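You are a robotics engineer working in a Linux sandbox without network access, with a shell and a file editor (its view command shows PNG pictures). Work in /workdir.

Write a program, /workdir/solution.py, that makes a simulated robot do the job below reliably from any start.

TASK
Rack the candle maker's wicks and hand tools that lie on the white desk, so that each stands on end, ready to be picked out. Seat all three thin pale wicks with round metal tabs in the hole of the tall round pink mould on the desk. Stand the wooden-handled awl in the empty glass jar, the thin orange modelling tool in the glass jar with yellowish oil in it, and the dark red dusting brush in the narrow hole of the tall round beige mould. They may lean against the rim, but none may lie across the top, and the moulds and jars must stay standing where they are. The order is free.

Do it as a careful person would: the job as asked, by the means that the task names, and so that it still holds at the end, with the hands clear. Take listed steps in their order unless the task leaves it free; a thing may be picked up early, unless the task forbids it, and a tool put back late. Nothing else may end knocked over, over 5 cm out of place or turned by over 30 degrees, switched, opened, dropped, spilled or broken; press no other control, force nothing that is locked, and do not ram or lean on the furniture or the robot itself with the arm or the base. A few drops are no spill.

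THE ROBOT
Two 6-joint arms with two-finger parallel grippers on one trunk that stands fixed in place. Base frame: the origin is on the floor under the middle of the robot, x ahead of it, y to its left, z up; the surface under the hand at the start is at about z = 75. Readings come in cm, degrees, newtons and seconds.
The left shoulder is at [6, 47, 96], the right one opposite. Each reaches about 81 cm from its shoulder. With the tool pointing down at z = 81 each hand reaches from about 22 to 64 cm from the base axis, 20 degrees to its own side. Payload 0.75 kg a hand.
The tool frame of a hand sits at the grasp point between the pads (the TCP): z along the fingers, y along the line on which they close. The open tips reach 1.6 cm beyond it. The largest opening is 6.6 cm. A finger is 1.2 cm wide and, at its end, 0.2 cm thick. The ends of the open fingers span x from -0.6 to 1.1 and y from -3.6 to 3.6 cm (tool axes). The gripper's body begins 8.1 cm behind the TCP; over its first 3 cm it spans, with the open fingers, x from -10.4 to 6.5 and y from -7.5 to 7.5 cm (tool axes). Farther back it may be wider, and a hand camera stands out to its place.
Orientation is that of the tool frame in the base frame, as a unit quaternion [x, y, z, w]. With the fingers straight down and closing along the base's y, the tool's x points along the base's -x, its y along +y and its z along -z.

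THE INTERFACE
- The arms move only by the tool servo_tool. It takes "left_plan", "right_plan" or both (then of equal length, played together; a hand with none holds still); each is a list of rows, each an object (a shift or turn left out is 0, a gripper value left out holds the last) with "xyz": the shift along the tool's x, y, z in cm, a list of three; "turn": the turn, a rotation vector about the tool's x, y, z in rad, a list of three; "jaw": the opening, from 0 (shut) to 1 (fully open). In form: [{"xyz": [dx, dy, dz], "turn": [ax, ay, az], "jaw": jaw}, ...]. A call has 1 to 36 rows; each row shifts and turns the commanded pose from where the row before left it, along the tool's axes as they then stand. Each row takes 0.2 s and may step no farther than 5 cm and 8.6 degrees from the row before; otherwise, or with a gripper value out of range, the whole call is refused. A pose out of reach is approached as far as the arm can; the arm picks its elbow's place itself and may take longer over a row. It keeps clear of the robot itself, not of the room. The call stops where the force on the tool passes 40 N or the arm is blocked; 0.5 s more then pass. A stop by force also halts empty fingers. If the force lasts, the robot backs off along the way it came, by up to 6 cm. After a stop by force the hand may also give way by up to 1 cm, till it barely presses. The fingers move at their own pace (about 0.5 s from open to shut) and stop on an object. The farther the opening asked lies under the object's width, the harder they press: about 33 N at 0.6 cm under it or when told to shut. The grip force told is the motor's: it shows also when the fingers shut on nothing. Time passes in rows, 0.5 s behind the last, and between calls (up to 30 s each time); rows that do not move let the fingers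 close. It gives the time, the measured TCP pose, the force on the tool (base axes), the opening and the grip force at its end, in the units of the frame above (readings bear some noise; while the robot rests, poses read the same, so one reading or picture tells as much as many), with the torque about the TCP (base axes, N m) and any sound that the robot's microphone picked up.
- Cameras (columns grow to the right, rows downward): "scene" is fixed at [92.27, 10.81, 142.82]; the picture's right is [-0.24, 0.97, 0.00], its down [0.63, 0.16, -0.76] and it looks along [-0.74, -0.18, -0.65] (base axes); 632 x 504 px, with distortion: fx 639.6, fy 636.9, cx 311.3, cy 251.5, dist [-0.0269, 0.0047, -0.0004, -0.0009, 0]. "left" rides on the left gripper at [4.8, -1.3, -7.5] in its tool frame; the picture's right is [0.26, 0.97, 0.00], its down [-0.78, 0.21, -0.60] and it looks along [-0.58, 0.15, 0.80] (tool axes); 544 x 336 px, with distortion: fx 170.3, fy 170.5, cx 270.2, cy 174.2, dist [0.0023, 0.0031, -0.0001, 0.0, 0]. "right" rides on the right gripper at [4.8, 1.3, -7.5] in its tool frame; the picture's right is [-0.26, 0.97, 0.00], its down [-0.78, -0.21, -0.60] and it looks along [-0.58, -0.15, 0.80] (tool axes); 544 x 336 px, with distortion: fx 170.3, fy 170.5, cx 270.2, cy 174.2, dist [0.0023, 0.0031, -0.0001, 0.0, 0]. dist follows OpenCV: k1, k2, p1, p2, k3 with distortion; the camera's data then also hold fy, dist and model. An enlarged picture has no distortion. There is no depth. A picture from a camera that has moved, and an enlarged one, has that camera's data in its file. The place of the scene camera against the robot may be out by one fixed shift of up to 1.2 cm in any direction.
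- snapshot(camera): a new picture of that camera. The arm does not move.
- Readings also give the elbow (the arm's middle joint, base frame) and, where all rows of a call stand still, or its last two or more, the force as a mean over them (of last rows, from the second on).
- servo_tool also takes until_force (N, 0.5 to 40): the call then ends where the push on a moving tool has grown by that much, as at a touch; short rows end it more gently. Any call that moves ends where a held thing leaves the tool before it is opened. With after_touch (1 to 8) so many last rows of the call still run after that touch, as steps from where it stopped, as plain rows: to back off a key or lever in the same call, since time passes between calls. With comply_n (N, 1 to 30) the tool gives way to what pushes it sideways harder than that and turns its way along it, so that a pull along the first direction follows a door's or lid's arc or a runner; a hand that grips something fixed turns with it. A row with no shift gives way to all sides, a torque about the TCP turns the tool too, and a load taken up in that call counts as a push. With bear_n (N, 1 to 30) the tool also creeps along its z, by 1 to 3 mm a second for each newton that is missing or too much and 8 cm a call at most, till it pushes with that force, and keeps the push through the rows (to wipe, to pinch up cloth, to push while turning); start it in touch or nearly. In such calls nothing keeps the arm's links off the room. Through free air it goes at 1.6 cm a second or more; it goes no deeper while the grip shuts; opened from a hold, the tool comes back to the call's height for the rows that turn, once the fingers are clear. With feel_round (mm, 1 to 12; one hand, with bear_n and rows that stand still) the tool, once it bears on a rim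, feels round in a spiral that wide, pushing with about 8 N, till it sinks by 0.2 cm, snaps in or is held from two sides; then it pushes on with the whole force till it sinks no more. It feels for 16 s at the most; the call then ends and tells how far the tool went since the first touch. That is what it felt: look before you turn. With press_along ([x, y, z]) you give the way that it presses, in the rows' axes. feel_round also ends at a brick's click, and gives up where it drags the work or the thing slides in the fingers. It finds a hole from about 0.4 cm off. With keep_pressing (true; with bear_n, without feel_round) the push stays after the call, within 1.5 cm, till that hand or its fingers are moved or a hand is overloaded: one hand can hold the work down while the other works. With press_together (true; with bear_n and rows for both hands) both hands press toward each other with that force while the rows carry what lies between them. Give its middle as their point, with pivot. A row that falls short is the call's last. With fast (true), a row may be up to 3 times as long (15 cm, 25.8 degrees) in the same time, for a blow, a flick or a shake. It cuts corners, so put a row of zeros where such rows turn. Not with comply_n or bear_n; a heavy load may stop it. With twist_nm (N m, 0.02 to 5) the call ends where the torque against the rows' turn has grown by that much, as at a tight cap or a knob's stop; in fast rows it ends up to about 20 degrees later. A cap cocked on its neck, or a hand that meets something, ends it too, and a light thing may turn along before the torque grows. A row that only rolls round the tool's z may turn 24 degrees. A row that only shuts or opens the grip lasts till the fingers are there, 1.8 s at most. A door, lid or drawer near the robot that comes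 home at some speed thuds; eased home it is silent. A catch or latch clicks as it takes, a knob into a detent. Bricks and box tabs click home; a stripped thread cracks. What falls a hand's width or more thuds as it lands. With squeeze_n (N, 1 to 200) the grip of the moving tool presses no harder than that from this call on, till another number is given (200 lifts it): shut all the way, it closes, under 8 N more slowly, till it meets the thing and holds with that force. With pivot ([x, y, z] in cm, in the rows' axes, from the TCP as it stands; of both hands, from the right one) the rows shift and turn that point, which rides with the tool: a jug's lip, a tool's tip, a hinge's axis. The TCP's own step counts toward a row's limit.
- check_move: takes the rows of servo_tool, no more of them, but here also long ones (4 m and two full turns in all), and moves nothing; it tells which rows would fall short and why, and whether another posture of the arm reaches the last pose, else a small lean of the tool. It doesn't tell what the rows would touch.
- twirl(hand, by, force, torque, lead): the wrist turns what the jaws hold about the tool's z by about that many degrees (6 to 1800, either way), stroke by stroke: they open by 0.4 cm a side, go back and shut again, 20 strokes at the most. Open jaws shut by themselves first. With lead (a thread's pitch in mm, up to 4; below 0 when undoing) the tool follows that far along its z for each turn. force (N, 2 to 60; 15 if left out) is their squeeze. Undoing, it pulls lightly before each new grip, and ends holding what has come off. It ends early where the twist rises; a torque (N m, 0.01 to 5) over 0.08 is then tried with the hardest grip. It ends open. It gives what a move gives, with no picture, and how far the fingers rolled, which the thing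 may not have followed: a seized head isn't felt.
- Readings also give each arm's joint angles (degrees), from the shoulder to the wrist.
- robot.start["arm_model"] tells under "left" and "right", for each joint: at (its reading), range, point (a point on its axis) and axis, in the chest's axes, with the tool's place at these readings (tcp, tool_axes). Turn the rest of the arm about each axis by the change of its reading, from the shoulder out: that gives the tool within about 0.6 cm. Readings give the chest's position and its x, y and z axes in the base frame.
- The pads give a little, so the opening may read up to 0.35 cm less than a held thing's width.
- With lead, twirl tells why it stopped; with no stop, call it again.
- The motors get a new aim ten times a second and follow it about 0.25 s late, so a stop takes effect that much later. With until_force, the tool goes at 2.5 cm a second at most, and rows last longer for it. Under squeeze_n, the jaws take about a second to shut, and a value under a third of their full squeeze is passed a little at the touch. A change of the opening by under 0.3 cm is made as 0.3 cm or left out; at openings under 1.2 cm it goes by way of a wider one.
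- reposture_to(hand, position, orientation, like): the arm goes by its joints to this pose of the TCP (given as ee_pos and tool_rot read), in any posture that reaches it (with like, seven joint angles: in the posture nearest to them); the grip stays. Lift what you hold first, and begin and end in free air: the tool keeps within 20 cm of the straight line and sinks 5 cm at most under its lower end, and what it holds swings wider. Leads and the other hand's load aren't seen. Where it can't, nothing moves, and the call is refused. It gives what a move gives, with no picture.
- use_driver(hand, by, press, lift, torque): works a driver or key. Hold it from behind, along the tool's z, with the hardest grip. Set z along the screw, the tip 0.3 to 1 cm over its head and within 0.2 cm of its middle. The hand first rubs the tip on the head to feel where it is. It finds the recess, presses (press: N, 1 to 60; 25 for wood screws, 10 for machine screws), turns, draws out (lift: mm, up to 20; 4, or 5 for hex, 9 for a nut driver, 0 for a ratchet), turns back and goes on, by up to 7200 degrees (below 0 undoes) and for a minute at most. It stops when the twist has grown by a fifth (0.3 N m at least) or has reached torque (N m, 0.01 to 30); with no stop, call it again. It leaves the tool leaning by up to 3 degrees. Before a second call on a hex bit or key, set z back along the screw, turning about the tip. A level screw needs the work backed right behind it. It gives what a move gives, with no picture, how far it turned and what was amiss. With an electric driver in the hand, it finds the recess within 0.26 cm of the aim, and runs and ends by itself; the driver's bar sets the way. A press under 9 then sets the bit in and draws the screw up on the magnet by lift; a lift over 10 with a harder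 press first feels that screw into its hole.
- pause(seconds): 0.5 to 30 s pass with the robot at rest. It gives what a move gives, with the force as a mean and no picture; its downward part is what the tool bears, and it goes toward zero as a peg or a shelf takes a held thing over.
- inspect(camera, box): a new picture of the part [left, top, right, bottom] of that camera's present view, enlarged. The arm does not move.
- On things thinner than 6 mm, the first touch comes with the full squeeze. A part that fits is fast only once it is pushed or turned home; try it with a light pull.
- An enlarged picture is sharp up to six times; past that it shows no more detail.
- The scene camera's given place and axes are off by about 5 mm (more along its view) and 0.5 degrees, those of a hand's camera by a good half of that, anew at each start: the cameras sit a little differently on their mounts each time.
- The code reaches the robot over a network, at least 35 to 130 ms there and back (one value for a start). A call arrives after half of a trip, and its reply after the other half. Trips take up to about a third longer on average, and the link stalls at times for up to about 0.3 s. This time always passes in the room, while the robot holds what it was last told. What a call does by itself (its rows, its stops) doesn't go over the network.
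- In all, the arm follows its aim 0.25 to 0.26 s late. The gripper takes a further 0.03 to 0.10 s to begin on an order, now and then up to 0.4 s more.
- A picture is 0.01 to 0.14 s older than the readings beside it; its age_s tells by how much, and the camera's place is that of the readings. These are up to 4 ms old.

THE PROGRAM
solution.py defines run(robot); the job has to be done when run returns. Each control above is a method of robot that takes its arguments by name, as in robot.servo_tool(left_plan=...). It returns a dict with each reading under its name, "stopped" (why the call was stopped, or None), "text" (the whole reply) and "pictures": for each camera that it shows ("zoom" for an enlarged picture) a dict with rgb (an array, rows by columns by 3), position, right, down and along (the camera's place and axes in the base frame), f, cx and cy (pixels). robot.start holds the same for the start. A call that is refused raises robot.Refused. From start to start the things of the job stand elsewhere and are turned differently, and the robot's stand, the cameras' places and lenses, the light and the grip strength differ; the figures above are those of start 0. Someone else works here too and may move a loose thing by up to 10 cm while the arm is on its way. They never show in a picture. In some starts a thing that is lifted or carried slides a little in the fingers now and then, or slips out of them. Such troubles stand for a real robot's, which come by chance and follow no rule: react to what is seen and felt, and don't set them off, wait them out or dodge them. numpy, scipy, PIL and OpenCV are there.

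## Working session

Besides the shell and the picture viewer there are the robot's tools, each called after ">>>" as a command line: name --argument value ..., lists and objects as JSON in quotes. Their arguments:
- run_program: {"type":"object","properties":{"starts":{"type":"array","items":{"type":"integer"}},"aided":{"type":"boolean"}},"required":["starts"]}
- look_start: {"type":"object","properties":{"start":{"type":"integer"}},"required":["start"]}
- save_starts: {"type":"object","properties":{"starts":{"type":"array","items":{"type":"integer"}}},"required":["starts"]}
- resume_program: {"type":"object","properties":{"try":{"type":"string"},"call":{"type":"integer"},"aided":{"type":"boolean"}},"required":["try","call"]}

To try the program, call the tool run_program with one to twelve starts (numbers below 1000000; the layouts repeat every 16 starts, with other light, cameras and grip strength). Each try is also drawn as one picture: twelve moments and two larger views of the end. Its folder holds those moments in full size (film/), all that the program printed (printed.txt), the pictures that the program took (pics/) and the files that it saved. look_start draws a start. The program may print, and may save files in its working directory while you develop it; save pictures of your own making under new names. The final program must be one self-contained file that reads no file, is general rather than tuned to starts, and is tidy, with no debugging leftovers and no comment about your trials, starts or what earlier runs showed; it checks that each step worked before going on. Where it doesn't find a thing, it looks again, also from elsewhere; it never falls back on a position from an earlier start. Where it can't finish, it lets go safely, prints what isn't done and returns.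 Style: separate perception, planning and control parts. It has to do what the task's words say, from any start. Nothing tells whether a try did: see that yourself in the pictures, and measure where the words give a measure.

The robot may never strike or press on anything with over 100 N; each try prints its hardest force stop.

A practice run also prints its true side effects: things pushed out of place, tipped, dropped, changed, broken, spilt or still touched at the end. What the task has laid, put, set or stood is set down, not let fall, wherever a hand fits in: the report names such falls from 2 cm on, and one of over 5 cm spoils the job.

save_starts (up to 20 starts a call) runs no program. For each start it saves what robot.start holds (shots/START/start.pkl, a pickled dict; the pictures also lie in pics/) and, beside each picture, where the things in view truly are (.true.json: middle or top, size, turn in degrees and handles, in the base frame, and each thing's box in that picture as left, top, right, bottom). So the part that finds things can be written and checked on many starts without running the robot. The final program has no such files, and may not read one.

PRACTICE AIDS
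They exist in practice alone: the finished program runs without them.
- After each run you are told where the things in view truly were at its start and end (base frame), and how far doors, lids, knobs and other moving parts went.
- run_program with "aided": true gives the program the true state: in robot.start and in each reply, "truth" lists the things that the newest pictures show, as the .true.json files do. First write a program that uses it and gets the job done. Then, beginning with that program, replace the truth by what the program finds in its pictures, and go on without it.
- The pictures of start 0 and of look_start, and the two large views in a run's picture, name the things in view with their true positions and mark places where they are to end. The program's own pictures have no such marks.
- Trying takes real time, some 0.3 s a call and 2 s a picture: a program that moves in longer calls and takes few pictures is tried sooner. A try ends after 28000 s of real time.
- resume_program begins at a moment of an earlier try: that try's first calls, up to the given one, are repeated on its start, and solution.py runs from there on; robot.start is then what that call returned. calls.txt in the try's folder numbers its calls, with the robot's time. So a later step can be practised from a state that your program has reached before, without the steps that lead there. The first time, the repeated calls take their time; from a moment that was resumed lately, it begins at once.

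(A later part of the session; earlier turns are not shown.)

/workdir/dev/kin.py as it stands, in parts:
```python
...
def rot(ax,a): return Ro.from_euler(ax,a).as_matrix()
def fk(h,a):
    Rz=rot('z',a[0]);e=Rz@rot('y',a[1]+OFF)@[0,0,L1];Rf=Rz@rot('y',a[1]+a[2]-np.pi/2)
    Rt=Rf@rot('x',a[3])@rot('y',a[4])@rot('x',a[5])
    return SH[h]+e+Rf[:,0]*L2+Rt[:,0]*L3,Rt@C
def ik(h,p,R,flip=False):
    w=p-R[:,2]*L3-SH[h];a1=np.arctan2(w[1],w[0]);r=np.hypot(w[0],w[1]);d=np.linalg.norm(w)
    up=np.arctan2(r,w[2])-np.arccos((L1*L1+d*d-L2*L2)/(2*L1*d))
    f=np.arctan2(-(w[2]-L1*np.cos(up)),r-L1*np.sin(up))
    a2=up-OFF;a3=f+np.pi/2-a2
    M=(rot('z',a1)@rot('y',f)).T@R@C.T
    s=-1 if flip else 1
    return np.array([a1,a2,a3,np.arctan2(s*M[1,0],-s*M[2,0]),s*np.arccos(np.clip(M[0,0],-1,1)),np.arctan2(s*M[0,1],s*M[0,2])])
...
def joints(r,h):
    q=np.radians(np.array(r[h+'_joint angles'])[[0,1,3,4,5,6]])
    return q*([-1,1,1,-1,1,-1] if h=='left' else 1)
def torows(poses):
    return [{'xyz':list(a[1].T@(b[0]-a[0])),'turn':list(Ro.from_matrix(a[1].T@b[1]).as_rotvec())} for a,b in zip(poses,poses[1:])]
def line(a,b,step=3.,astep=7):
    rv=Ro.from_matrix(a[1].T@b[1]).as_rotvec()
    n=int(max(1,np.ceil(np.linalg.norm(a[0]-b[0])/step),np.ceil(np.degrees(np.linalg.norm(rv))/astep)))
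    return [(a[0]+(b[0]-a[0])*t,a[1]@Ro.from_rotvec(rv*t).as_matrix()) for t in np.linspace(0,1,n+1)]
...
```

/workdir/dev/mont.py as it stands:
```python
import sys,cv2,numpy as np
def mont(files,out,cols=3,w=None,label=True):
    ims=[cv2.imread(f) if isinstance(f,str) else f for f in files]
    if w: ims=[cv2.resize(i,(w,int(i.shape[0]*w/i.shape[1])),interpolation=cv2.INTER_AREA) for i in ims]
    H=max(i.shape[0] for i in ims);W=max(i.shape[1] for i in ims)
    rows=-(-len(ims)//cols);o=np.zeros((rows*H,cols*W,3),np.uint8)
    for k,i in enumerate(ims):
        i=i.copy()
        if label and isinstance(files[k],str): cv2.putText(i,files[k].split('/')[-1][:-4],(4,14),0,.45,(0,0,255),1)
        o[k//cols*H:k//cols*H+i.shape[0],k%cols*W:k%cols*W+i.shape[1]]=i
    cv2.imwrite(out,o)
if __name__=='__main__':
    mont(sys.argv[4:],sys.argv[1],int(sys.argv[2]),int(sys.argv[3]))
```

>>> run_program --starts '[0]' --aided true

```text
start 0: the program ran to its end; ended at 73 s after 74 calls; force stops 0; side effects: none; picture: runs/003_start0/film.png
truly, at the start (base frame, cm): tabbed wick middle [27.0, 20.0, 75.3], turned -90.0 degrees; tall pink tulip mould middle [41.8, 21.4, 78.0], turned -148.0 degrees; tabbed wick middle [37.0, 12.0, 75.4], turned -90.0 degrees; tabbed wick middle [27.0, 28.0, 75.3], turned -90.0 degrees; wooden awl middle [24.3, 5.0, 75.7], turned -96.0 degrees; empty candle jar middle [50.3, -5.6, 78.4], turned -169.0 degrees; orange modelling tool middle [34.2, -11.8, 75.5], turned -89.0 degrees; empty candle jar middle [49.4, 7.4, 78.4], turned -178.0 degrees; dusting brush middle [24.8, -21.8, 75.6], turned -86.0 degrees; tall rosebud mould middle [46.7, -23.8, 78.0], turned 87.0 degrees; warming plate middle [68.8,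 26.3, 80.4], turned -88.0 degrees; warming plate cord middle [59.9, -24.0, 75.7]
truly, at the end (base frame, cm): tabbed wick middle [27.0, 20.0, 75.3], turned -90.0 degrees; tall pink tulip mould middle [46.5, 17.8, 78.0], turned -146.0 degrees; tabbed wick middle [37.0, 12.0, 75.4], turned -90.0 degrees; tabbed wick middle [27.0, 28.0, 75.3], turned -90.0 degrees; wooden awl middle [24.3, 5.0, 75.7], turned -96.0 degrees; empty candle jar middle [50.3, -5.6, 78.4], turned -169.0 degrees; orange modelling tool middle [34.2, -11.8, 75.5], turned -89.0 degrees; empty candle jar middle [49.4, 7.4, 78.4], turned -178.0 degrees; dusting brush middle [24.8, -21.8, 75.6], turned -86.0 degrees; tall rosebud mould middle [46.7, -23.8, 78.0], turned 87.0 degrees; warming plate middle [68.8, 26.3, 80.4], turned -88.0 degrees; grey petal veiner middle [70.4, 48.5, 76.4], turned -83.0 degrees; pink silicone mould sheet middle [75.0, 47.5, 75.4], turned -89.0 degrees; white wax petal middle [64.1, 62.1, 77.1], turned -73.0 degrees; small weighing cup middle [16.5, 67.5, 77.3], turned -90.0 degrees; warming plate cord middle [59.9, -24.0, 75.7]
-0.32 -0.07 -0.34  0.15  0.28] F [-5.9, 2.6, 0.4] None
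j5 1.5 61.9 pos [38.02 31.9  86.23] err [ 0.02 -0.1   0.23] qerr [ 0.02 -0.31 -0.09 -0.34  0.16  0.55] F [-6.9, 2.5, 0.6] None
j5 1 62.8 pos [38.02 31.9  86.24] err [ 0.02 -0.1   0.24] qerr [ 0.08 -0.35 -0.06 -0.47  0.11  0.39] F [-2.2, 1.4, 1.7] None
j5 0 63.6 pos [38.02 31.9  86.23] err [ 0.02 -0.1   0.23] qerr [ 0.02 -0.31 -0.09 -0.33  0.15  0.45] F [-2.3, 2.1, 1.4] None
j5 -3 64.6 pos [38.02 31.9  86.23] err [ 0.02 -0.1   0.23] qerr [ 0.01 -0.32 -0.08 -0.32  0.14  0.46] F [-2.1, 0.9, 1.1] None
j5 0 65.5 pos [38.02 31.9  86.23] err [ 0.02 -0.1   0.23] qerr [ 0.07 -0.34 -0.05 -0.46  0.09  0.01] F [-3.0, 1.6, 1.4] None
down 66.6 pos [38.52 31.65 80.74] err [ 0.52 -0.35  0.74] qerr [-0.03 -0.53 -1.16 -0.32  1.08 -0.02] F [2.0, -0.7, 5.5] None
touch 69.3 pos [38.57 31.58 76.67] err [ 0.57 -0.42  3.67] qerr [-0.07 -5.57 -0.72 -0.47  5.53  0.43] F [-1.8, -0.1, 0.9] stopped in row 3 (left hand): the force on the tool changed by as much as was asked; the commanded pose now lies on the row's line, as far along as the tool got
time_s: 69.3
left_ee_pos: [38.57, 31.58, 76.67]
left_tool_rot: [0.001, 1.0, -0.005, 0.005]
left_ft_force: [-1.8, -0.1, 0.9]
left_torque: [-0.17, -0.27, -0.13]
left_finger_gap: 6.6
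left_grip_force: 0.0
left_joint angles: [25.1, 24.7, 0.0, 118.8, 0.6, 35.7, 24.5]
left_elbow: [22.21, 39.4, 120.79]
right_ee_pos: [32.99, -12.77, 105.83]
right_tool_rot: [0.0, 1.0, -0.005, -0.003]
right_ft_force: [1.7, 1.0, 0.1]
right_torque: [0.05, 0.03, 0.02]
right_finger_gap: 6.6
right_grip_force: 0.0
right_joint angles: [51.8, 15.9, 0.0, 69.2, -0.1, 95.6, 51.7]
right_elbow: [14.58, -36.02, 123.2]
left joints allow a turn about the tool's z of: [200.0, -150.0]
chest position: [0.0, -0.0, 96.0]
chest axes: [[1.0, 0.0, 0.0], [0.0, 1.0, 0.0], [0.0, 0.0, 1.0]]
stopped in row 3 (left hand): the force on the tool changed by as much as was asked; the commanded pose now lies on the row's line, as far along as the tool got
hold 70.2 pos [38.57 31.58 76.67] err [ 0.57 -0.42  3.67] qerr [-0.07 -5.57 -0.72 -0.47  5.53  0.43] F [-1.0, 0.6, -0.3] None
hold 71.0 pos [38.57 31.58 76.67] err [ 0.57 -0.42  3.67] qerr [-0.07 -5.57 -0.72 -0.47  5.53  0.43] F [-1.5, 0.3, -1.0] None
up3 71.9 pos [38.18 31.77 78.9 ] err [ 0.18 -0.23  2.9 ] qerr [-0.01 -4.13 -1.05 -0.55  5.4   0.4 ] F [7.0, -2.7, -7.2] None
up3 72.7 pos [37.98 31.88 81.65] err [-0.02 -0.12  2.65] qerr [-0.02 -3.52 -1.33 -0.41  5.47  0.27] F [-1.9, 1.2, -8.7] None
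```

```bash
cd /workdir && head -69 runs/003_start0/printed.txt | sed 's/ None//; s/pos \[[^]]*\]//'
```

```text
[-0.01  0.02 -0.01] [-0.   -0.01 -0.01 -0.02 -0.04  0.01]
start 2.0  err [ 0.43 -0.28  0.6 ] qerr [-0.05 -0.21 -1.11 -0.15  0.77  0.15] F [2.0, -1.8, 5.2]
hold 2.9  err [ 0.48 -0.24  0.46] qerr [ 0.04 -0.01 -1.08 -0.15  0.53  0.13] F [1.8, -1.7, 6.1]
hold 3.7  err [ 0.47 -0.23  0.45] qerr [ 0.05 -0.02 -1.05 -0.15  0.51  0.14] F [0.8, -0.3, 5.3]
hold 4.6  err [ 0.46 -0.22  0.43] qerr [ 0.09  0.04 -1.09 -0.21  0.59  0.21] F [-0.2, -1.2, 5.2]
[38.38 31.84 86.34]
z1 11.1  err [ 0.27 -0.1  -0.05] qerr [ 0.1   0.48 -0.59 -0.13  0.06  0.17] F [0.9, -1.8, -0.4]
z2 12.0  err [ 0.08 -0.04 -0.46] qerr [ 0.05  0.92 -0.26 -0.11 -0.2   0.23] F [1.2, -1.7, -3.9]
z3 12.9  err [-0.09  0.04 -0.83] qerr [ 0.07  1.39 -0.06 -0.15 -0.25  0.27] F [-0.6, 0.7, -8.4]
z4 13.7  err [-0.17  0.09 -0.83] qerr [ 0.05  1.31  0.06 -0.08 -0.13  0.22] F [-0.3, -0.2, -8.4]
z5 14.7  err [-0.15  0.09 -0.83] qerr [ 0.07  1.32  0.04 -0.08 -0.13  0.23] F [0.2, -1.1, -9.0]
z6 15.6  err [-0.22  0.12 -0.78] qerr [ 0.04  1.07  0.28 -0.02 -0.22  0.17] F [1.6, -1.5, -8.1]
z5 16.4  err [-0.14  0.09 -0.37] qerr [ 0.08  0.54  0.09 -0.1   0.09  0.25] F [3.0, -1.7, -3.4]
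z4 17.2  err [ 0.08 -0.04  0.01] qerr [ 0.08  0.16 -0.26 -0.18  0.15  0.3 ] F [7.1, -2.9, 0.9]
z3 18.1  err [ 0.2  -0.1   0.34] qerr [ 0.08 -0.28 -0.39 -0.2   0.21  0.32] F [3.8, -1.3, 3.2]
z2 18.9  err [ 0.24 -0.1   0.58] qerr [ 0.06 -0.75 -0.27 -0.09  0.1   0.23] F [2.4, -1.9, 6.1]
z1 19.8  err [ 0.25 -0.08  0.59] qerr [ 0.12 -0.71 -0.35 -0.16  0.25  0.33] F [1.5, -1.3, 5.0]
z0 20.7  err [ 0.33 -0.14  0.62] qerr [ 0.09 -0.61 -0.58 -0.16  0.37  0.3 ] F [1.5, -1.4, 5.8]
z-1 21.7  err [ 0.21 -0.05  0.68] qerr [ 0.14 -0.92 -0.27 -0.16  0.37  0.35] F [2.1, -1.0, 5.1]
z-2 22.5  err [ 0.27 -0.1   0.67] qerr [ 0.11 -0.81 -0.42 -0.16  0.41  0.32] F [2.3, -0.3, 5.9]
z-3 23.3  err [ 0.26 -0.12  0.66] qerr [ 0.05 -0.86 -0.31 -0.1   0.25  0.22] F [1.7, -0.3, 6.7]
j0 3 24.2  err [-0.4  -0.05 -0.51] qerr [-0.17  0.68  0.22 -0.31  0.23  0.27] F [-1.7, 1.5, -7.4]
j0 2.5 25.1  err [-0.26  0.05 -0.45] qerr [ 0.06  0.61  0.18 -0.34  0.09  0.02] F [4.4, -1.7, -5.6]
j0 2 25.9  err [-0.26 -0.05 -0.44] qerr [-0.11  0.6   0.17 -0.29  0.01 -0.11] F [-1.2, 1.2, -6.0]
j0 1.5 26.8  err [-0.25 -0.01 -0.43] qerr [-0.05  0.59  0.17 -0.29  0.02 -0.21] F [-0.3, 1.2, -4.9]
j0 1 27.6  err [-0.19  0.11 -0.41] qerr [ 0.14  0.52  0.22 -0.23 -0.07 -0.09] F [2.8, -1.1, -3.2]
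j0 0 28.5  err [-0.18  0.05 -0.38] qerr [ 0.03  0.48  0.21 -0.18 -0.12 -0.2 ] F [2.2, -0.5, -1.6]
j0 -3 29.4  err [-0.13  0.26 -0.38] qerr [ 0.34  0.47  0.22 -0.13  0.03  0.16] F [-0.1, 0.5, -4.5]
j0 0 30.3  err [-0.2  -0.13 -0.39] qerr [-0.25  0.58  0.08 -0.18 -0.09  0.2 ] F [5.6, -2.5, -5.0]
j1 3 31.1  err [ 0.11 -0.11  0.65] qerr [ 0.06 -1.18  0.19 -0.33 -0.1   0.15] F [-1.7, -0.4, 3.0]
j1 2.5 32.0  err [-0.06 -0.06  0.23] qerr [ 0.01 -0.52  0.22 -0.32 -0.04  0.1 ] F [-3.7, 1.5, 2.6]
j1 2 32.9  err [-0.14 -0.03 -0.07] qerr [ 0.   -0.    0.19 -0.32 -0.03  0.09] F [3.8, -1.5, -0.1]
j1 1.5 33.7  err [-0.26  0.   -0.37] qerr [-0.    0.51  0.15 -0.38  0.1   0.12] F [1.7, 0.4, -4.7]
j1 1 34.8  err [-0.37  0.02 -0.56] qerr [-0.02  0.77  0.24 -0.45  0.1   0.26] F [6.6, -3.0, -5.0]
j1 0 35.6  err [-0.3   0.01 -0.46] qerr [-0.    0.66  0.14 -0.42  0.19  0.26] F [8.2, -4.6, -4.5]
j1 -3 36.5  err [-0.21  0.02 -0.57] qerr [ 0.03  0.78  0.2  -0.33 -0.13  0.23] F [12.1, -5.6, -2.1]
j1 0 37.5  err [ 0.1  -0.16  0.47] qerr [-0.07 -0.83  0.1  -0.23 -0.24  0.19] F [-0.6, 0.8, 4.9]
j2 3 38.4  err [ 0.37 -0.26  0.56] qerr [-0.01 -0.68 -0.42 -0.26 -0.1   0.27] F [2.5, -1.7, 3.6]
j2 2.5 39.3  err [-0.07 -0.07  0.27] qerr [-0.07 -0.55  0.14 -0.19  0.12  0.17] F [-7.1, 3.4, 0.2]
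j2 2 40.1  err [-0.24  0.02  0.16] qerr [-0.02 -0.5   0.36 -0.26  0.19  0.25] F [-7.2, 2.7, 0.5]
j2 1.5 41.0  err [-0.2   0.01  0.17] qerr [-0.   -0.47  0.29 -0.27  0.22  0.28] F [-8.9, 3.3, -1.4]
j2 1 41.9  err [-0.16  0.    0.2 ] qerr [ 0.03 -0.45  0.19 -0.29  0.3   0.43] F [-10.0, 4.3, -0.3]
j2 0 42.7  err [-0.08  0.    0.25] qerr [ 0.03 -0.52  0.16 -0.2   0.15 -0.19] F [-10.4, 4.5, 0.3]
j2 -3 43.6  err [-0.3   0.08  0.11] qerr [-0.05 -0.5   0.46 -0.08  0.22 -0.12] F [-7.8, 5.1, 0.0]
j2 0 44.4  err [ 0.44 -0.32  0.64] qerr [-0.07 -0.44 -0.87 -0.22  0.34 -0.16] F [2.5, -0.6, 3.5]
j3 3 45.4  err [ 0.19 -0.41  0.52] qerr [-0.11 -0.46 -0.59 -0.84  0.34 -0.03] F [2.0, -2.1, 4.5]
j3 2.5 46.3  err [ 0.11 -0.2   0.39] qerr [-0.13 -0.53 -0.15 -0.2   0.02  0.08] F [4.2, -1.2, 3.7]
j3 2 47.1  err [ 0.11 -0.18  0.35] qerr [-0.15 -0.44 -0.19 -0.08  0.08 -0.05] F [-2.6, 1.2, 0.7]
j3 1.5 48.0  err [ 0.07 -0.19  0.31] qerr [-0.05 -0.39 -0.15 -0.42  0.06  0.21] F [3.5, -1.9, 4.1]
j3 1 48.8  err [ 0.12 -0.08  0.3 ] qerr [-0.07 -0.39 -0.14  0.08  0.04  0.19] F [3.8, -2.2, 4.6]
j3 0 49.7  err [ 0.08 -0.1   0.3 ] qerr [-0.03 -0.48 -0.01 -0.15 -0.07  0.06] F [3.3, -2.0, 3.9]
j3 -3 50.5  err [ 0.1  -0.03  0.26] qerr [-0.02 -0.39 -0.05  0.08 -0.01  0.04] F [-2.3, 1.2, 1.2]
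j3 0 51.5  err [-0.01 -0.21  0.26] qerr [ 0.01 -0.4  -0.04 -0.72  0.04  0.22] F [-2.2, 0.0, 1.4]
j4 3 52.3  err [ 0.13 -0.15  0.24] qerr [ 0.03 -0.42  0.01 -0.37 -0.33  0.02] F [-0.8, 0.7, 1.3]
j4 2.5 53.2  err [-0.07 -0.06  0.25] qerr [ 0.06 -0.43  0.03 -0.43  0.27  0.2 ] F [-5.7, 1.3, 2.9]
j4 2 54.1  err [-0.06 -0.05  0.25] qerr [ 0.13 -0.37 -0.05 -0.5   0.38  0.31] F [-4.8, 1.4, 1.8]
j4 1.5 54.9  err [-0.01 -0.08  0.22] qerr [ 0.06 -0.36 -0.   -0.4   0.11  0.19] F [-2.4, 0.9, 2.6]
j4 1 55.8  err [-0.05 -0.03  0.25] qerr [ 0.02 -0.39 -0.02 -0.23  0.33  0.05] F [-5.3, 3.2, 3.2]
j4 0 56.6  err [-0.08 -0.07  0.26] qerr [-0.07 -0.34 -0.12 -0.19  0.51 -0.07] F [-3.0, 2.8, 1.8]
j4 -3 57.4  err [-0.07 -0.09  0.25] qerr [-0.04 -0.34 -0.1  -0.3   0.42  0.14] F [-4.9, 2.2, 2.4]
j4 0 58.3  err [ 0.22 -0.22  0.24] qerr [-0.01 -0.38 -0.01 -0.36 -0.63  0.32] F [2.5, -2.0, 2.2]
j5 3 59.3  err [ 0.   -0.1   0.24] qerr [ 0.06 -0.37 -0.02 -0.47  0.11  0.1 ] F [-2.9, 2.0, 1.3]
j5 2.5 60.2  err [ 0.   -0.09  0.23] qerr [ 0.08 -0.37 -0.01 -0.47  0.09  0.62] F [-2.7, 0.6, 1.8]
j5 2 61.1  err [ 0.01 -0.1   0.23] qerr [ 0.01 -0.32 -0.07 -0.34  0.15  0.28] F [-5.9, 2.6, 0.4]
j5 1.5 61.9  err [ 0.02 -0.1   0.23] qerr [ 0.02 -0.31 -0.09 -0.34  0.16  0.55] F [-6.9, 2.5, 0.6]
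j5 1 62.8  err [ 0.02 -0.1   0.24] qerr [ 0.08 -0.35 -0.06 -0.47  0.11  0.39] F [-2.2, 1.4, 1.7]
j5 0 63.6  err [ 0.02 -0.1   0.23] qerr [ 0.02 -0.31 -0.09 -0.33  0.15  0.45] F [-2.3, 2.1, 1.4]
j5 -3 64.6  err [ 0.02 -0.1   0.23] qerr [ 0.01 -0.32 -0.08 -0.32  0.14  0.46] F [-2.1, 0.9, 1.1]
j5 0 65.5  err [ 0.02 -0.1   0.23] qerr [ 0.07 -0.34 -0.05 -0.46  0.09  0.01] F [-3.0, 1.6, 1.4]
```

```bash
cd /workdir && cat > dev/exp.py <<'EOF'
Z=np.array([0,0,1.])
def unit(v): return np.array(v,float)/np.linalg.norm(v)
def az(deg): return np.array([np.cos(np.radians(deg)),np.sin(np.radians(deg)),0])
LOG=[]
class Arm:
    def __init__(s,robot,h):
        s.robot=robot;s.h=h;s.r=robot.start;s.cmd=pose(s.r,h)
    @property
    def pose(s): return pose(s.r,s.h)
    def play(s,poses,jaw=None,**k):
        rows=torows([s.cmd]+poses)
        if jaw is not None:
            for r in rows: r['jaw']=jaw/6.6
        for i in range(0,len(rows),36):
            s.r=s.robot.servo_tool(**{s.h+'_plan':rows[i:i+36]},**k)
            if s.r['stopped']:
                print('STOP',s.r['stopped'][:90])
                d=unit(poses[-1][0]-s.cmd[0]);s.cmd=(s.cmd[0]+d*((s.pose[0]-s.cmd[0])@d),poses[-1][1]);return
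        s.cmd=poses[-1]
    def go(s,p,R,step=3.,**k): s.play(line(s.cmd,(np.array(p,float),R),step)[1:],**k)
    def fine(s,p,R,n=1,step=1.5):
        s.go(p,R,step)
        for i in range(n): s.go(s.cmd[0]+p-s.pose[0],R,step)
    def shift(s,d,step=1.): s.go(s.cmd[0]+d,s.cmd[1],step)
    def jgo(s,p,R,**k):
        q0=joints(s.r,s.h)
        q0=min([ik(s.h,*s.cmd,f) for f in (0,1)],key=lambda q:abs(q-q0).sum())
        q1=min([ik(s.h,np.array(p,float),R,f) for f in (0,1)],key=lambda q:abs(q-q0).sum()+2*abs(q[3]))
        n=2
        while True:
            P=[fk(s.h,q0+(q1-q0)*t) for t in np.linspace(0,1,n)];rows=torows(P)
            if max(np.linalg.norm(r['xyz']) for r in rows)<3.5 and max(np.linalg.norm(r['turn']) for r in rows)<.13 and abs(q1-q0).max()/(n-1)<.16: break
            n+=1
        s.play(P[1:],**k);print('jgo',n,np.degrees(q1).round(),'err',np.degrees(joints(s.r,s.h)-q1).round(1),s.r['time_s'])
    def jaw(s,g,**k):
        s.r=s.robot.servo_tool(**{s.h+'_plan':[{'jaw':g/6.6}]},**k);print('jaw',s.r[s.h+'_finger_gap'],s.r[s.h+'_grip_force'])
def thing(r,name,near=None):
    L=[o for o in r['truth'] if name in o['name']]
    if not L: return None
    return L[0] if near is None else min(L,key=lambda o:np.linalg.norm(np.array(o['centre'])-near))
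def show(tag,r,name,near=None):
    o=thing(r,name,near);print(tag,r.get('time_s'),o and (o['centre'],o['yaw'],o['tilt'],o['foot_top_z']));return o and np.array(o['centre'])
def zoom(robot,P,w=62):
    c=robot.start['pictures']['scene'];q=(np.array(P)-c['position'])
    u=c['f']*(q@c['right'])/(q@c['along'])+c['cx'];v=c['f']*(q@c['down'])/(q@c['along'])+c['cy']
    u=np.clip(u,w,632-w);v=np.clip(v,.8*w,504-.8*w)
    return robot.inspect(camera='scene',box=[int(u-w),int(v-.8*w),int(u+w),int(v+.8*w)])
def graspR(d,th,side):
    th=np.radians(th);z=np.sin(th)*d-np.cos(th)*Z;x=side*(np.cos(th)*d+np.sin(th)*Z)
    return np.c_[x,np.cross(z,x),z]
def placeR(a,th,side,lean=0,leanaz=0):
    d=az(a);R=Ro.from_rotvec(np.cross(d,Z)*-np.pi/2).as_matrix()@graspR(d,th,side)
    R=rot('z',np.pi)@R
    return Ro.from_rotvec(np.cross(Z,az(leanaz))*np.radians(lean)).as_matrix()@R
def job(robot,A,name,near,d,L,g,th,side,cont,cnear,a,lean,leanaz,floor,rim,foot,op=2.5):
    r=robot.snapshot(camera='scene');c=show('lying',r,name,near)
    G=c+d*(L/2-g);G[2]=75;R=graspR(d,th,side);P=G-R@[0,0,1.6]
    A.jgo(P+[0,0,16],R,jaw=op);A.fine(P+[0,0,2.5],R,step=3)
    A.go(A.cmd[0]-[0,0,4.5],R,step=1,until_force=4);print('touch',A.pose[0],P)
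    A.shift(-.8*Z);print('press',A.pose[0],A.r[A.h+'_ft_force'])
    zoom(robot,G);A.jaw(0);r=zoom(robot,G);show('gripped',r,name,near)
    A.go(A.cmd[0]+[2,0,14],R,step=2);r=robot.snapshot(camera='scene');show('lifted',r,name,A.pose[0]);print(A.pose[0],A.r[A.h+'_finger_gap'])
    m=show('cont',r,cont,cnear)
    R=placeR(a,th,side,lean,leanaz);u=np.cos(np.radians(lean))*Z+np.sin(np.radians(lean))*az(leanaz)
    F=np.r_[m[:2],floor]-foot*az(leanaz);s=(rim+1.5-floor)/u[2]
    P=F+u*(s+g)-R@[0,0,1.3]
    A.jgo(P+3*Z,R);A.fine(P,R)
    for k in (s,s,s/2,0.6,0):
        r=robot.snapshot(camera='scene');c=show('held',r,name,A.pose[0]);print('   want',F+u*(k+L/2),'tcp',A.pose[0]);A.shift(F+u*(k+L/2)-c)
    r=zoom(robot,m+4*Z,90);show('down',r,name,A.pose[0]);show('cont',r,cont,cnear)
    A.jaw(op);r=zoom(robot,m+4*Z,90);show('released',r,name,A.pose[0])
    A.shift(-7*R[:,2]+1*Z,1.5);A.shift(12*Z,3);r=zoom(robot,m+4*Z,90)
    for o in r['truth']:
        if name in o['name']: print('END',o)
EOF
cat dev/kin.py dev/exp.py > solution.py; cat >> solution.py <<'EOF'
def run(robot):
    A=Arm(robot,'left');B=Arm(robot,'right')
    c=robot.start['pictures']['scene'];P=np.array([45,-12,92.]);v=unit(P-c['position']);rt=unit(np.cross(v,Z));up=np.cross(rt,v)
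    for R in (np.c_[-up,np.cross(rt,-up),rt],np.c_[v,np.cross(rt,v),rt]):
        B.jgo(P+R[:,2]*8+Z*0,R,jaw=2.5);r=zoom(robot,P,130);LOG.append((B.pose,r['pictures']['zoom']))
    pickle.dump(LOG,open('sil.pkl','wb'))
    B.jgo([30,-25,100],D)
    job(robot,A,'wick',[27,28,75],az(0),10,8,0,1,'pink',None,-50,12,40,77.3,81,0.3,1.6)
    job(robot,A,'wick',[27,20,75],az(0),10,8,0,1,'pink',None,-50,12,220,76.8,81,0.3,1.6)
    job(robot,A,'wick',[37,12,75],az(180),10,8,0,1,'pink',None,-50,12,130,76.3,81,0.3,1.6)
    robot.snapshot(camera='scene')
EOF
```

```text
(no output)
```

>>> run_program --starts '[0]' --aided true

```text
start 0: the program ran to its end; ended at 118 s after 96 calls; force stops 1, the hardest at 45 N; side effects: none; picture: runs/004_start0/film.png
truly, at the start (base frame, cm): tabbed wick middle [27.0, 20.0, 75.3], turned -90.0 degrees; tall pink tulip mould middle [41.8, 21.4, 78.0], turned -148.0 degrees; tabbed wick middle [37.0, 12.0, 75.4], turned -90.0 degrees; tabbed wick middle [27.0, 28.0, 75.3], turned -90.0 degrees; wooden awl middle [24.3, 5.0, 75.7], turned -96.0 degrees; empty candle jar middle [50.3, -5.6, 78.4], turned -169.0 degrees; orange modelling tool middle [34.2, -11.8, 75.5], turned -89.0 degrees; empty candle jar middle [49.4, 7.4, 78.4], turned -178.0 degrees; dusting brush middle [24.8, -21.8, 75.6], turned -86.0 degrees; tall rosebud mould middle [46.7, -23.8, 78.0], turned 87.0 degrees; warming plate middle [68.8, 26.3, 80.4], turned -88.0 degrees; warming plate cord middle [59.9, -24.0, 75.7]
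truly, at the end (base frame, cm): tabbed wick middle [27.1, 20.2, 75.3], turned 88.0 degrees; tall pink tulip mould middle [41.7, 22.4, 78.0], turned -136.0 degrees; tabbed wick middle [41.8, 22.0, 82.0], turned -165.0 degrees; tabbed wick middle [43.5, 22.1, 81.5], turned -92.0 degrees; wooden awl middle [24.3, 5.0, 75.7], turned -96.0 degrees; empty candle jar middle [50.3, -5.6, 78.4], turned -169.0 degrees; orange modelling tool middle [34.2, -11.8, 75.5], turned -89.0 degrees; empty candle jar middle [49.4, 7.4, 78.4], turned -178.0 degrees; dusting brush middle [24.8, -21.8, 75.6], turned -86.0 degrees; tall rosebud mould middle [46.7, -23.8, 78.0], turned 87.0 degrees; warming plate middle [68.8, 26.3, 80.4], turned -88.0 degrees; warming plate cord middle [59.9, -24.0, 75.7]; blue hand fan middle [72.5, 4.7, 76.8], turned -74.0 degrees
truly, parts that move: fan rotor turns from 0 (shut) to 360 (open) degrees: 0 at the start, 0 to 0 on the way, 0 at the end
1.14 20.84 82.28] tcp [ 36.18  12.27 102.7 ]
held None ([41.4, 23.2, 81.8], 11.0, 23, [77.0, 86.7])
   want [41.23 20.92 81.69] tcp [ 35.8    9.94 104.49]
down None ([41.4, 23.2, 81.8], 11.0, 23, [77.0, 86.7])
cont None ([41.8, 21.4, 78.0], -148.0, 0, [75.0, 81.0])
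jaw 1.56 0.0
released None ([41.4, 23.2, 81.8], 11.0, 23, [77.0, 86.7])
END {'name': 'tabbed wick', 'centre': [27.1, 20.2, 75.3], 'size': [1.2, 1.2, 10.0], 'yaw': 88.0, 'tilt': 93, 'foot_top_z': [74.2, 76.4]}
END {'name': 'tabbed wick', 'centre': [37.0, 12.0, 75.4], 'size': [1.2, 1.2, 10.0], 'yaw': -90.0, 'tilt': 93, 'foot_top_z': [74.4, 76.3]}
END {'name': 'tabbed wick', 'centre': [41.4, 23.2, 81.8], 'size': [1.2, 1.2, 10.0], 'yaw': 11.0, 'tilt': 23, 'foot_top_z': [77.0, 86.7]}
lying None ([37.0, 12.0, 75.4], -90.0, 93, [74.4, 76.3])
jgo 18 [-46.  29.  75.   0.  77. -46.] err [ 0.1 -1.2 -0.3 -0.  -0.   0.2] 91.2
STOP stopped in row 4 (left hand): the force on the tool changed by as much as was asked; the c
touch [39.98 12.07 76.76] [40.  12.  76.6]
press [40.04 11.98 76.75] [-7.8, 9.3, 10.8]
jaw 0.09 32.7
gripped None ([37.1, 12.1, 75.5], -91.0, 94, [74.4, 76.6])
lifted None ([38.4, 12.7, 87.2], -90.0, 95, [86.0, 88.4])
[41.42 12.51 88.41] 0.09
cont None ([41.8, 21.4, 78.0], -148.0, 0, [75.0, 81.0])
jgo 20 [-20.  30. 146.  30. -99.  -2.] err [-0.   1.8 -2.3 -0.5 -1.8 -0.2] 105.0
held None ([40.6, 22.2, 87.8], -161.0, 8, [82.7, 92.9])
   want [40.48 22.98 87.39] tcp [40.14 24.29 90.56]
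held None ([40.7, 22.8, 87.7], -161.0, 8, [82.7, 92.8])
   want [40.48 22.98 87.39] tcp [40.28 24.86 90.48]
held None ([40.7, 22.8, 87.7], -161.0, 8, [82.6, 92.8])
   want [40.9  22.47 84.29] tcp [40.28 24.86 90.47]
held None ([40.7, 22.8, 86.7], -161.0, 8, [81.7, 91.8])
   want [41.24 22.06 81.78] tcp [40.33 24.85 89.53]
held None ([40.9, 22.6, 86.1], -162.0, 7, [81.1, 91.2])
   want [41.32 21.97 81.19] tcp [40.56 24.67 88.91]
down None ([41.2, 22.5, 85.2], -162.0, 7, [80.1, 90.2])
cont None ([41.7, 22.4, 78.0], -136.0, 0, [75.0, 81.0])
jaw 1.6 0.1
released None ([42.1, 21.8, 82.0], -164.0, 4, [77.0, 87.1])
END {'name': 'tabbed wick', 'centre': [27.1, 20.2, 75.3], 'size': [1.2, 1.2, 10.0], 'yaw': 88.0, 'tilt': 93, 'foot_top_z': [74.2, 76.4]}
END {'name': 'tabbed wick', 'centre': [41.8, 22.0, 82.0], 'size': [1.2, 1.2, 10.0], 'yaw': -165.0, 'tilt': 0, 'foot_top_z': [77.0, 87.0]}
END {'name': 'tabbed wick', 'centre': [43.5, 22.1, 81.5], 'size': [1.2, 1.2, 10.0], 'yaw': -92.0, 'tilt': 34, 'foot_top_z': [76.9, 86.1]}
```

```bash
cd /workdir && head -52 runs/004_start0/printed.txt | cut -c1-150; python3 dev/mont.py tmp/a.png 3 0 $(ls runs/004_start0/pics/*zoom.png | head -9)
```

```text
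jgo 27 [ 29.  50.  78. -88. -88.   8.] err [ 0.2 -0.9 -0.6  0.3  0.4  0.6] 5.8
jgo 14 [ 29.  50.  78. -88. -88.  98.] err [ 0.1 -0.2 -0.4 -0.  -0.1 -0.1] 9.4
jgo 27 [ 43.  -5. 107.   0.  78.  43.] err [ 0.2  1.   0.4 -0.4 -1.5  0.4] 15.5
lying None ([27.0, 28.0, 75.3], -90.0, 93, [74.3, 76.3])
jgo 26 [-47. -12. 130.   0.  62. 133.] err [-0.2  0.8 -0.5  0.4  0.1 -1. ] 21.4
STOP stopped in row 4 (left hand): the force on the tool changed by as much as was asked; the c
touch [24.13 27.89 76.66] [24.  28.  76.6]
press [24.14 27.88 76.64] [-6.2, 8.5, 37.3]
jaw 0.07 31.4
gripped None ([27.0, 27.8, 75.5], -91.0, 93, [74.4, 76.5])
lifted None ([28.7, 28.4, 88.7], -91.0, 92, [87.7, 89.8])
[25.62 28.28 89.98] 0.09
cont None ([41.8, 21.4, 78.0], -148.0, 0, [75.0, 81.0])
jgo 28 [-18.  21. 142.  33. -75. -22.] err [-0.4 -2.  -0.6 -0.4  1.  -0.9] 37.4
held None ([42.5, 21.8, 87.3], 11.0, 11, [82.3, 92.4])
   want [43.21 22.59 87.39] tcp [42.96 23.95 90.16]
held None ([43.3, 22.6, 87.5], 11.0, 11, [82.5, 92.6])
   want [43.21 22.59 87.39] tcp [43.67 24.76 90.31]
held None ([43.3, 22.6, 87.5], 11.0, 11, [82.4, 92.5])
   want [42.79 22.23 84.79] tcp [43.75 24.75 90.24]
held None ([43.0, 22.2, 84.8], 11.0, 11, [79.7, 89.9])
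   want [42.46 21.96 82.78] tcp [43.4  24.36 87.55]
held None ([42.5, 21.9, 82.8], 11.0, 11, [77.7, 87.8])
   want [42.37 21.88 82.19] tcp [42.86 24.   85.49]
down None ([42.4, 21.8, 82.3], 11.0, 11, [77.2, 87.3])
cont None ([41.8, 21.4, 78.0], -148.0, 0, [75.0, 81.0])
jaw 1.6 0.0
released None ([42.1, 21.6, 82.0], 11.0, 6, [77.0, 87.1])
END {'name': 'tabbed wick', 'centre': [27.0, 20.0, 75.3], 'size': [1.2, 1.2, 10.0], 'yaw': -90.0, 'tilt': 93, 'foot_top_z': [74.3, 76.3]}
END {'name': 'tabbed wick', 'centre': [37.0, 12.0, 75.4], 'size': [1.2, 1.2, 10.0], 'yaw': -90.0, 'tilt': 93, 'foot_top_z': [74.4, 76.3]}
END {'name': 'tabbed wick', 'centre': [41.4, 23.2, 81.8], 'size': [1.2, 1.2, 10.0], 'yaw': 11.0, 'tilt': 23, 'foot_top_z': [77.0, 86.7]}
lying None ([27.0, 20.0, 75.3], -90.0, 93, [74.3, 76.3])
jgo 29 [-56.  -1. 117.   0.  63. 124.] err [ 0.7  0.6 -0.6  0.6  0.2 -0.3] 57.1
STOP stopped in row 4 (left hand): the force on the tool changed by as much as was asked; the c
touch [24.   20.08 76.72] [24.  20.  76.6]
press [24.01 20.04 76.71] [-4.8, 8.0, 24.8]
jaw 0.95 0.0
gripped None ([27.1, 20.2, 75.3], 88.0, 93, [74.2, 76.4])
lifted None ([27.1, 20.2, 75.3], 88.0, 93, [74.2, 76.4])
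[25.34 20.79 90.01] 0.97
cont None ([41.8, 21.4, 78.0], -148.0, 0, [75.0, 81.0])
jgo 23 [-29.  19. 146.  22. -77.   7.] err [ 0.3 -2.3 -0.7  0.3  1.  -0.6] 71.4
held None ([41.4, 23.2, 81.8], 11.0, 23, [77.0, 86.7])
   want [40.31 20.15 87.39] tcp [39.13 20.76 90.37]
held None ([41.4, 23.2, 81.8], 11.0, 23, [77.0, 86.7])
   want [40.31 20.15 87.39] tcp [37.97 17.84 94.9 ]
held None ([41.4, 23.2, 81.8], 11.0, 23, [77.0, 86.7])
   want [40.77 20.54 84.54] tcp [ 36.7   14.9  100.24]
held None ([41.4, 23.2, 81.8], 11.0, 23, [77.0, 86.7])
   want [41.14 20.84 82.28] tcp [ 36.18  12.27 102.7 ]
held None ([41.4, 23.2, 81.8], 11.0, 23, [77.0, 86.7])
   want [41.23 20.92 81.69] tcp [ 35.8    9.94 104.49]
```

View /workdir/tmp/a.png

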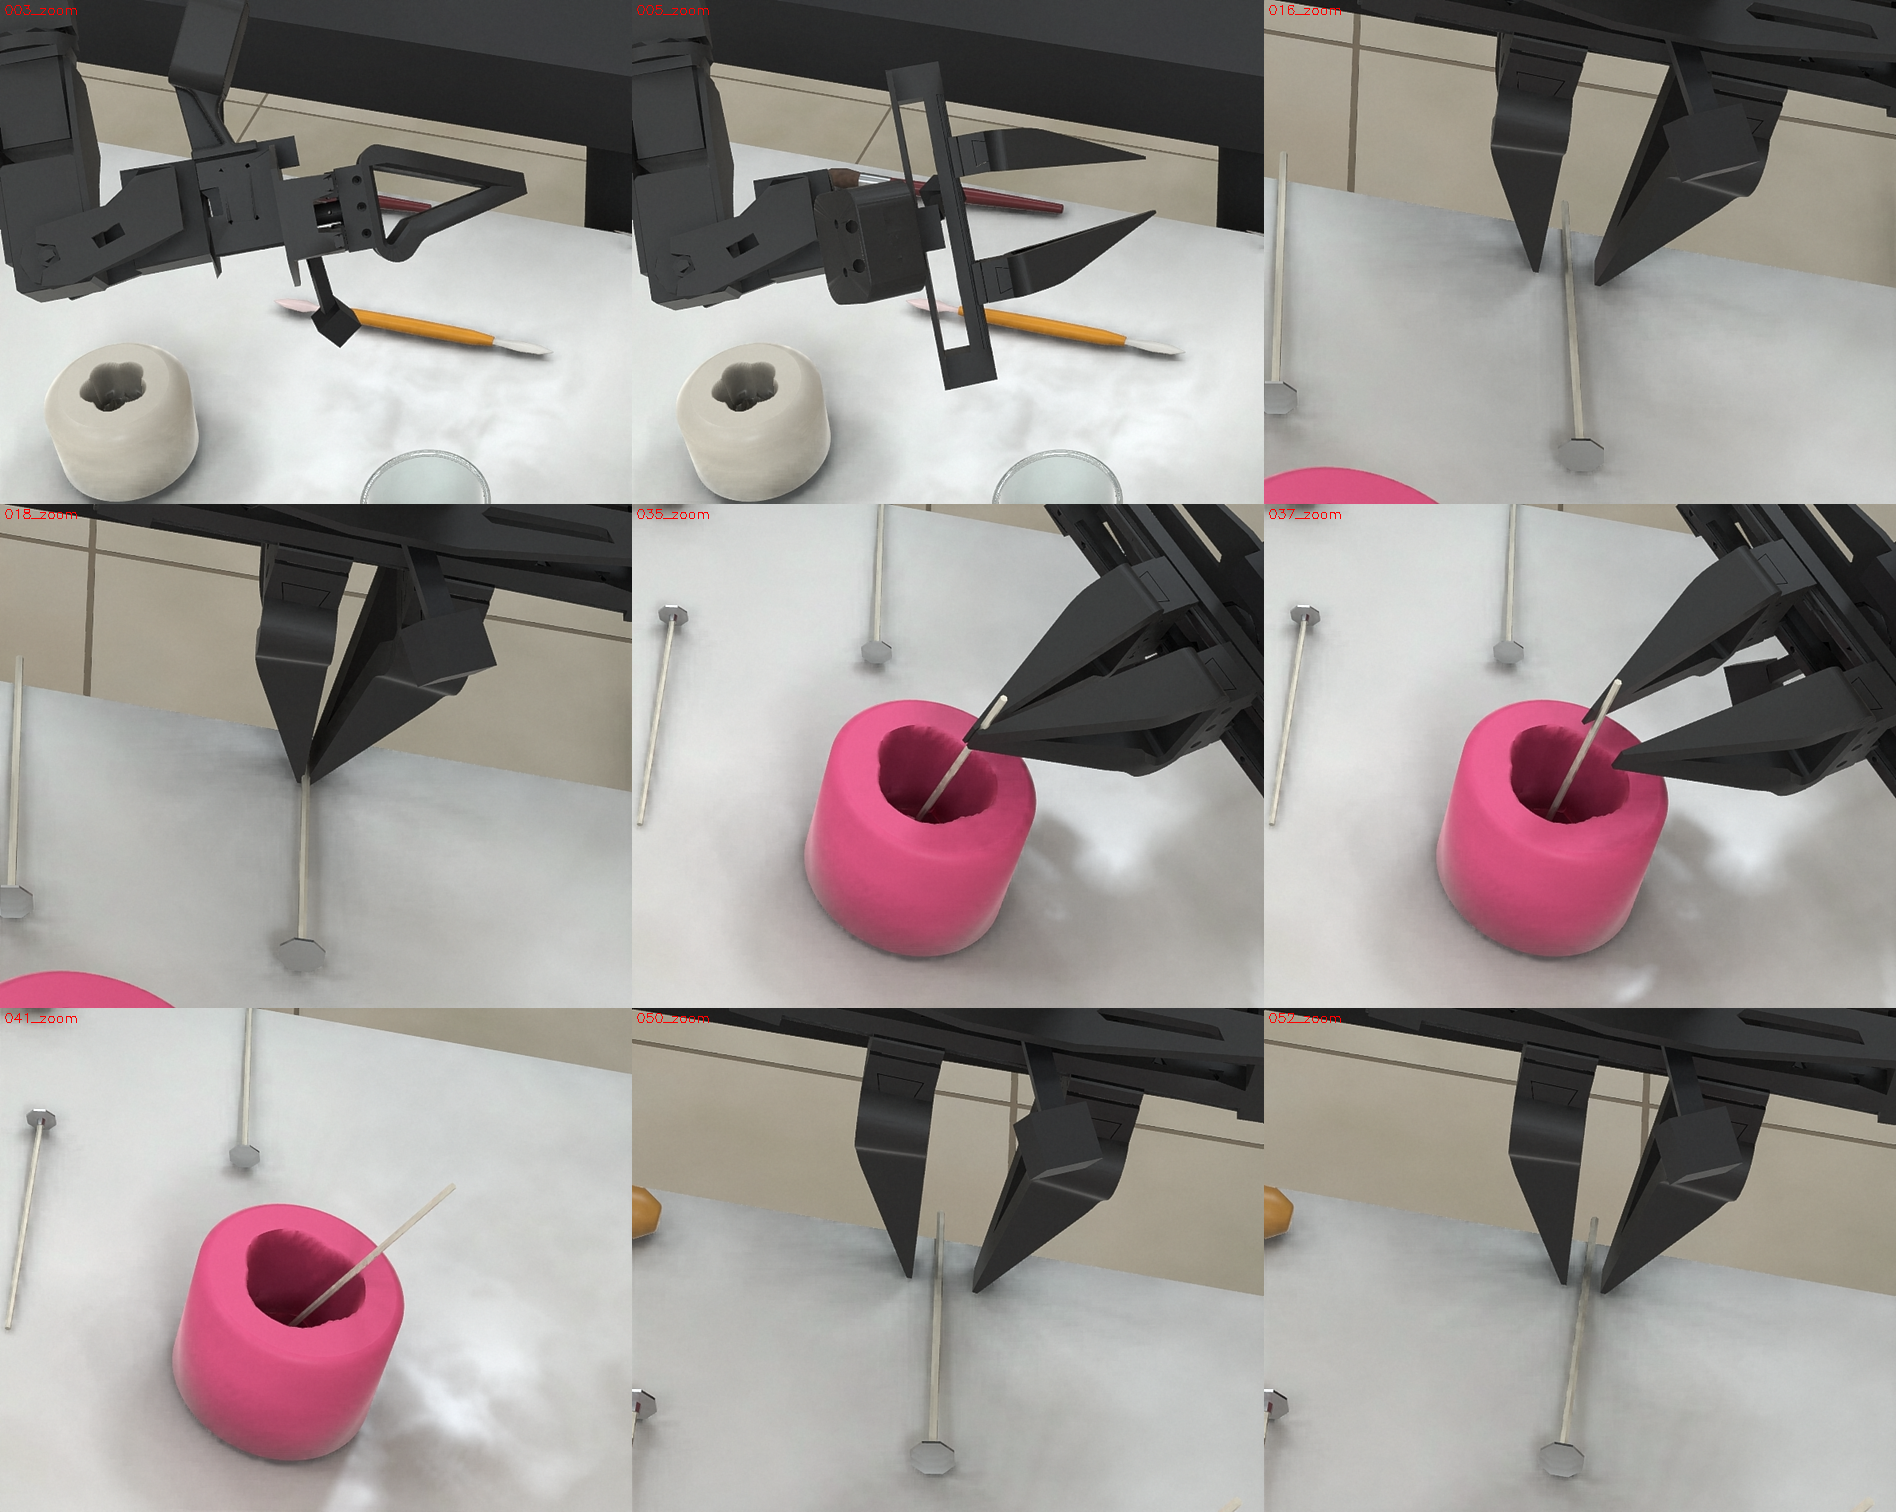

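```bash
cd /workdir && python3 - <<'EOF'
s=open('dev/exp.py').read()
s=s.replace("""step=1,until_force=4);print('touch',A.pose[0],P)
    A.shift(-.8*Z);print('press',A.pose[0],A.r[A.h+'_ft_force'])
    zoom(robot,G);A.jaw(0);""","""step=.3,until_force=4);print('touch',A.pose[0],P,A.r[A.h+'_ft_force'])
    if name=='wick':
        A.play([A.cmd]*4,bear_n=3);print('press',A.pose[0],A.r[A.h+'_ft_force'],A.r['time_s'],A.r['text'].split('\\n')[-1])
    A.jaw(0);print(A.r[A.h+'_ft_force'],A.r['stopped'],A.pose[0]);""")
s=s.replace("""            if s.r['stopped']:""","""            for l in s.r['text'].split('\\n'):
                if not l.startswith(('left_','right_','chest','time','left joints','right joints','stopped')): print('   TEXT',l)
            if s.r['stopped']:""")
s=s.replace("A.jaw(op);r=zoom(robot,m+4*Z,90);show('released',r,name,A.pose[0])","A.jaw(op);show('released',A.r,name,A.pose[0])")
s=s.replace("r=robot.snapshot(camera='scene');c=show('held',r,name,A.pose[0]);print('   want',F+u*(k+L/2),'tcp',A.pose[0]);A.shift(F+u*(k+L/2)-c)","c=np.array(thing(A.r,name,A.pose[0])['centre']);e=F+u*(k+L/2)-c;A.shift(e*(np.linalg.norm(e)<5))")
open('dev/exp.py','w').write(s)
EOF
cat dev/kin.py dev/exp.py > solution.py; cat >> solution.py <<'EOF'
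def run(robot):
    A=Arm(robot,'left');B=Arm(robot,'right')
    job(robot,B,'brush',None,az(94),16.2,9,20,1,'rosebud',None,50,8,230,78.7,81,0.,3)
    job(robot,B,'awl',None,az(-96),13.8,10,20,-1,'jar',[50,-5,78],50,15,230,76,81.8,-1,3)
    job(robot,B,'orange',None,az(91),17.2,10.5,20,1,'jar',[50,7,78],30,15,210,76,81.8,0,3)
    B.jgo([30,-25,100],D)
    job(robot,A,'wick',[27,28,75],az(0),10,8,0,1,'pink',None,-60,0,40,77.1,81,-0.9,1.6)
    job(robot,A,'wick',[27,20,75],az(0),10,8,0,1,'pink',None,-60,0,260,77.1,81,-0.9,1.6)
    job(robot,A,'wick',[37,12,75],az(180),10,8,25,1,'pink',None,-60,0,150,77.1,81,-0.9,1.6)
    r=robot.snapshot(camera='scene')
    for o in r['truth']: print(o['name'],o['centre'],o.get('tilt'),o.get('foot_top_z'))
EOF
```

```text
(no output)
```

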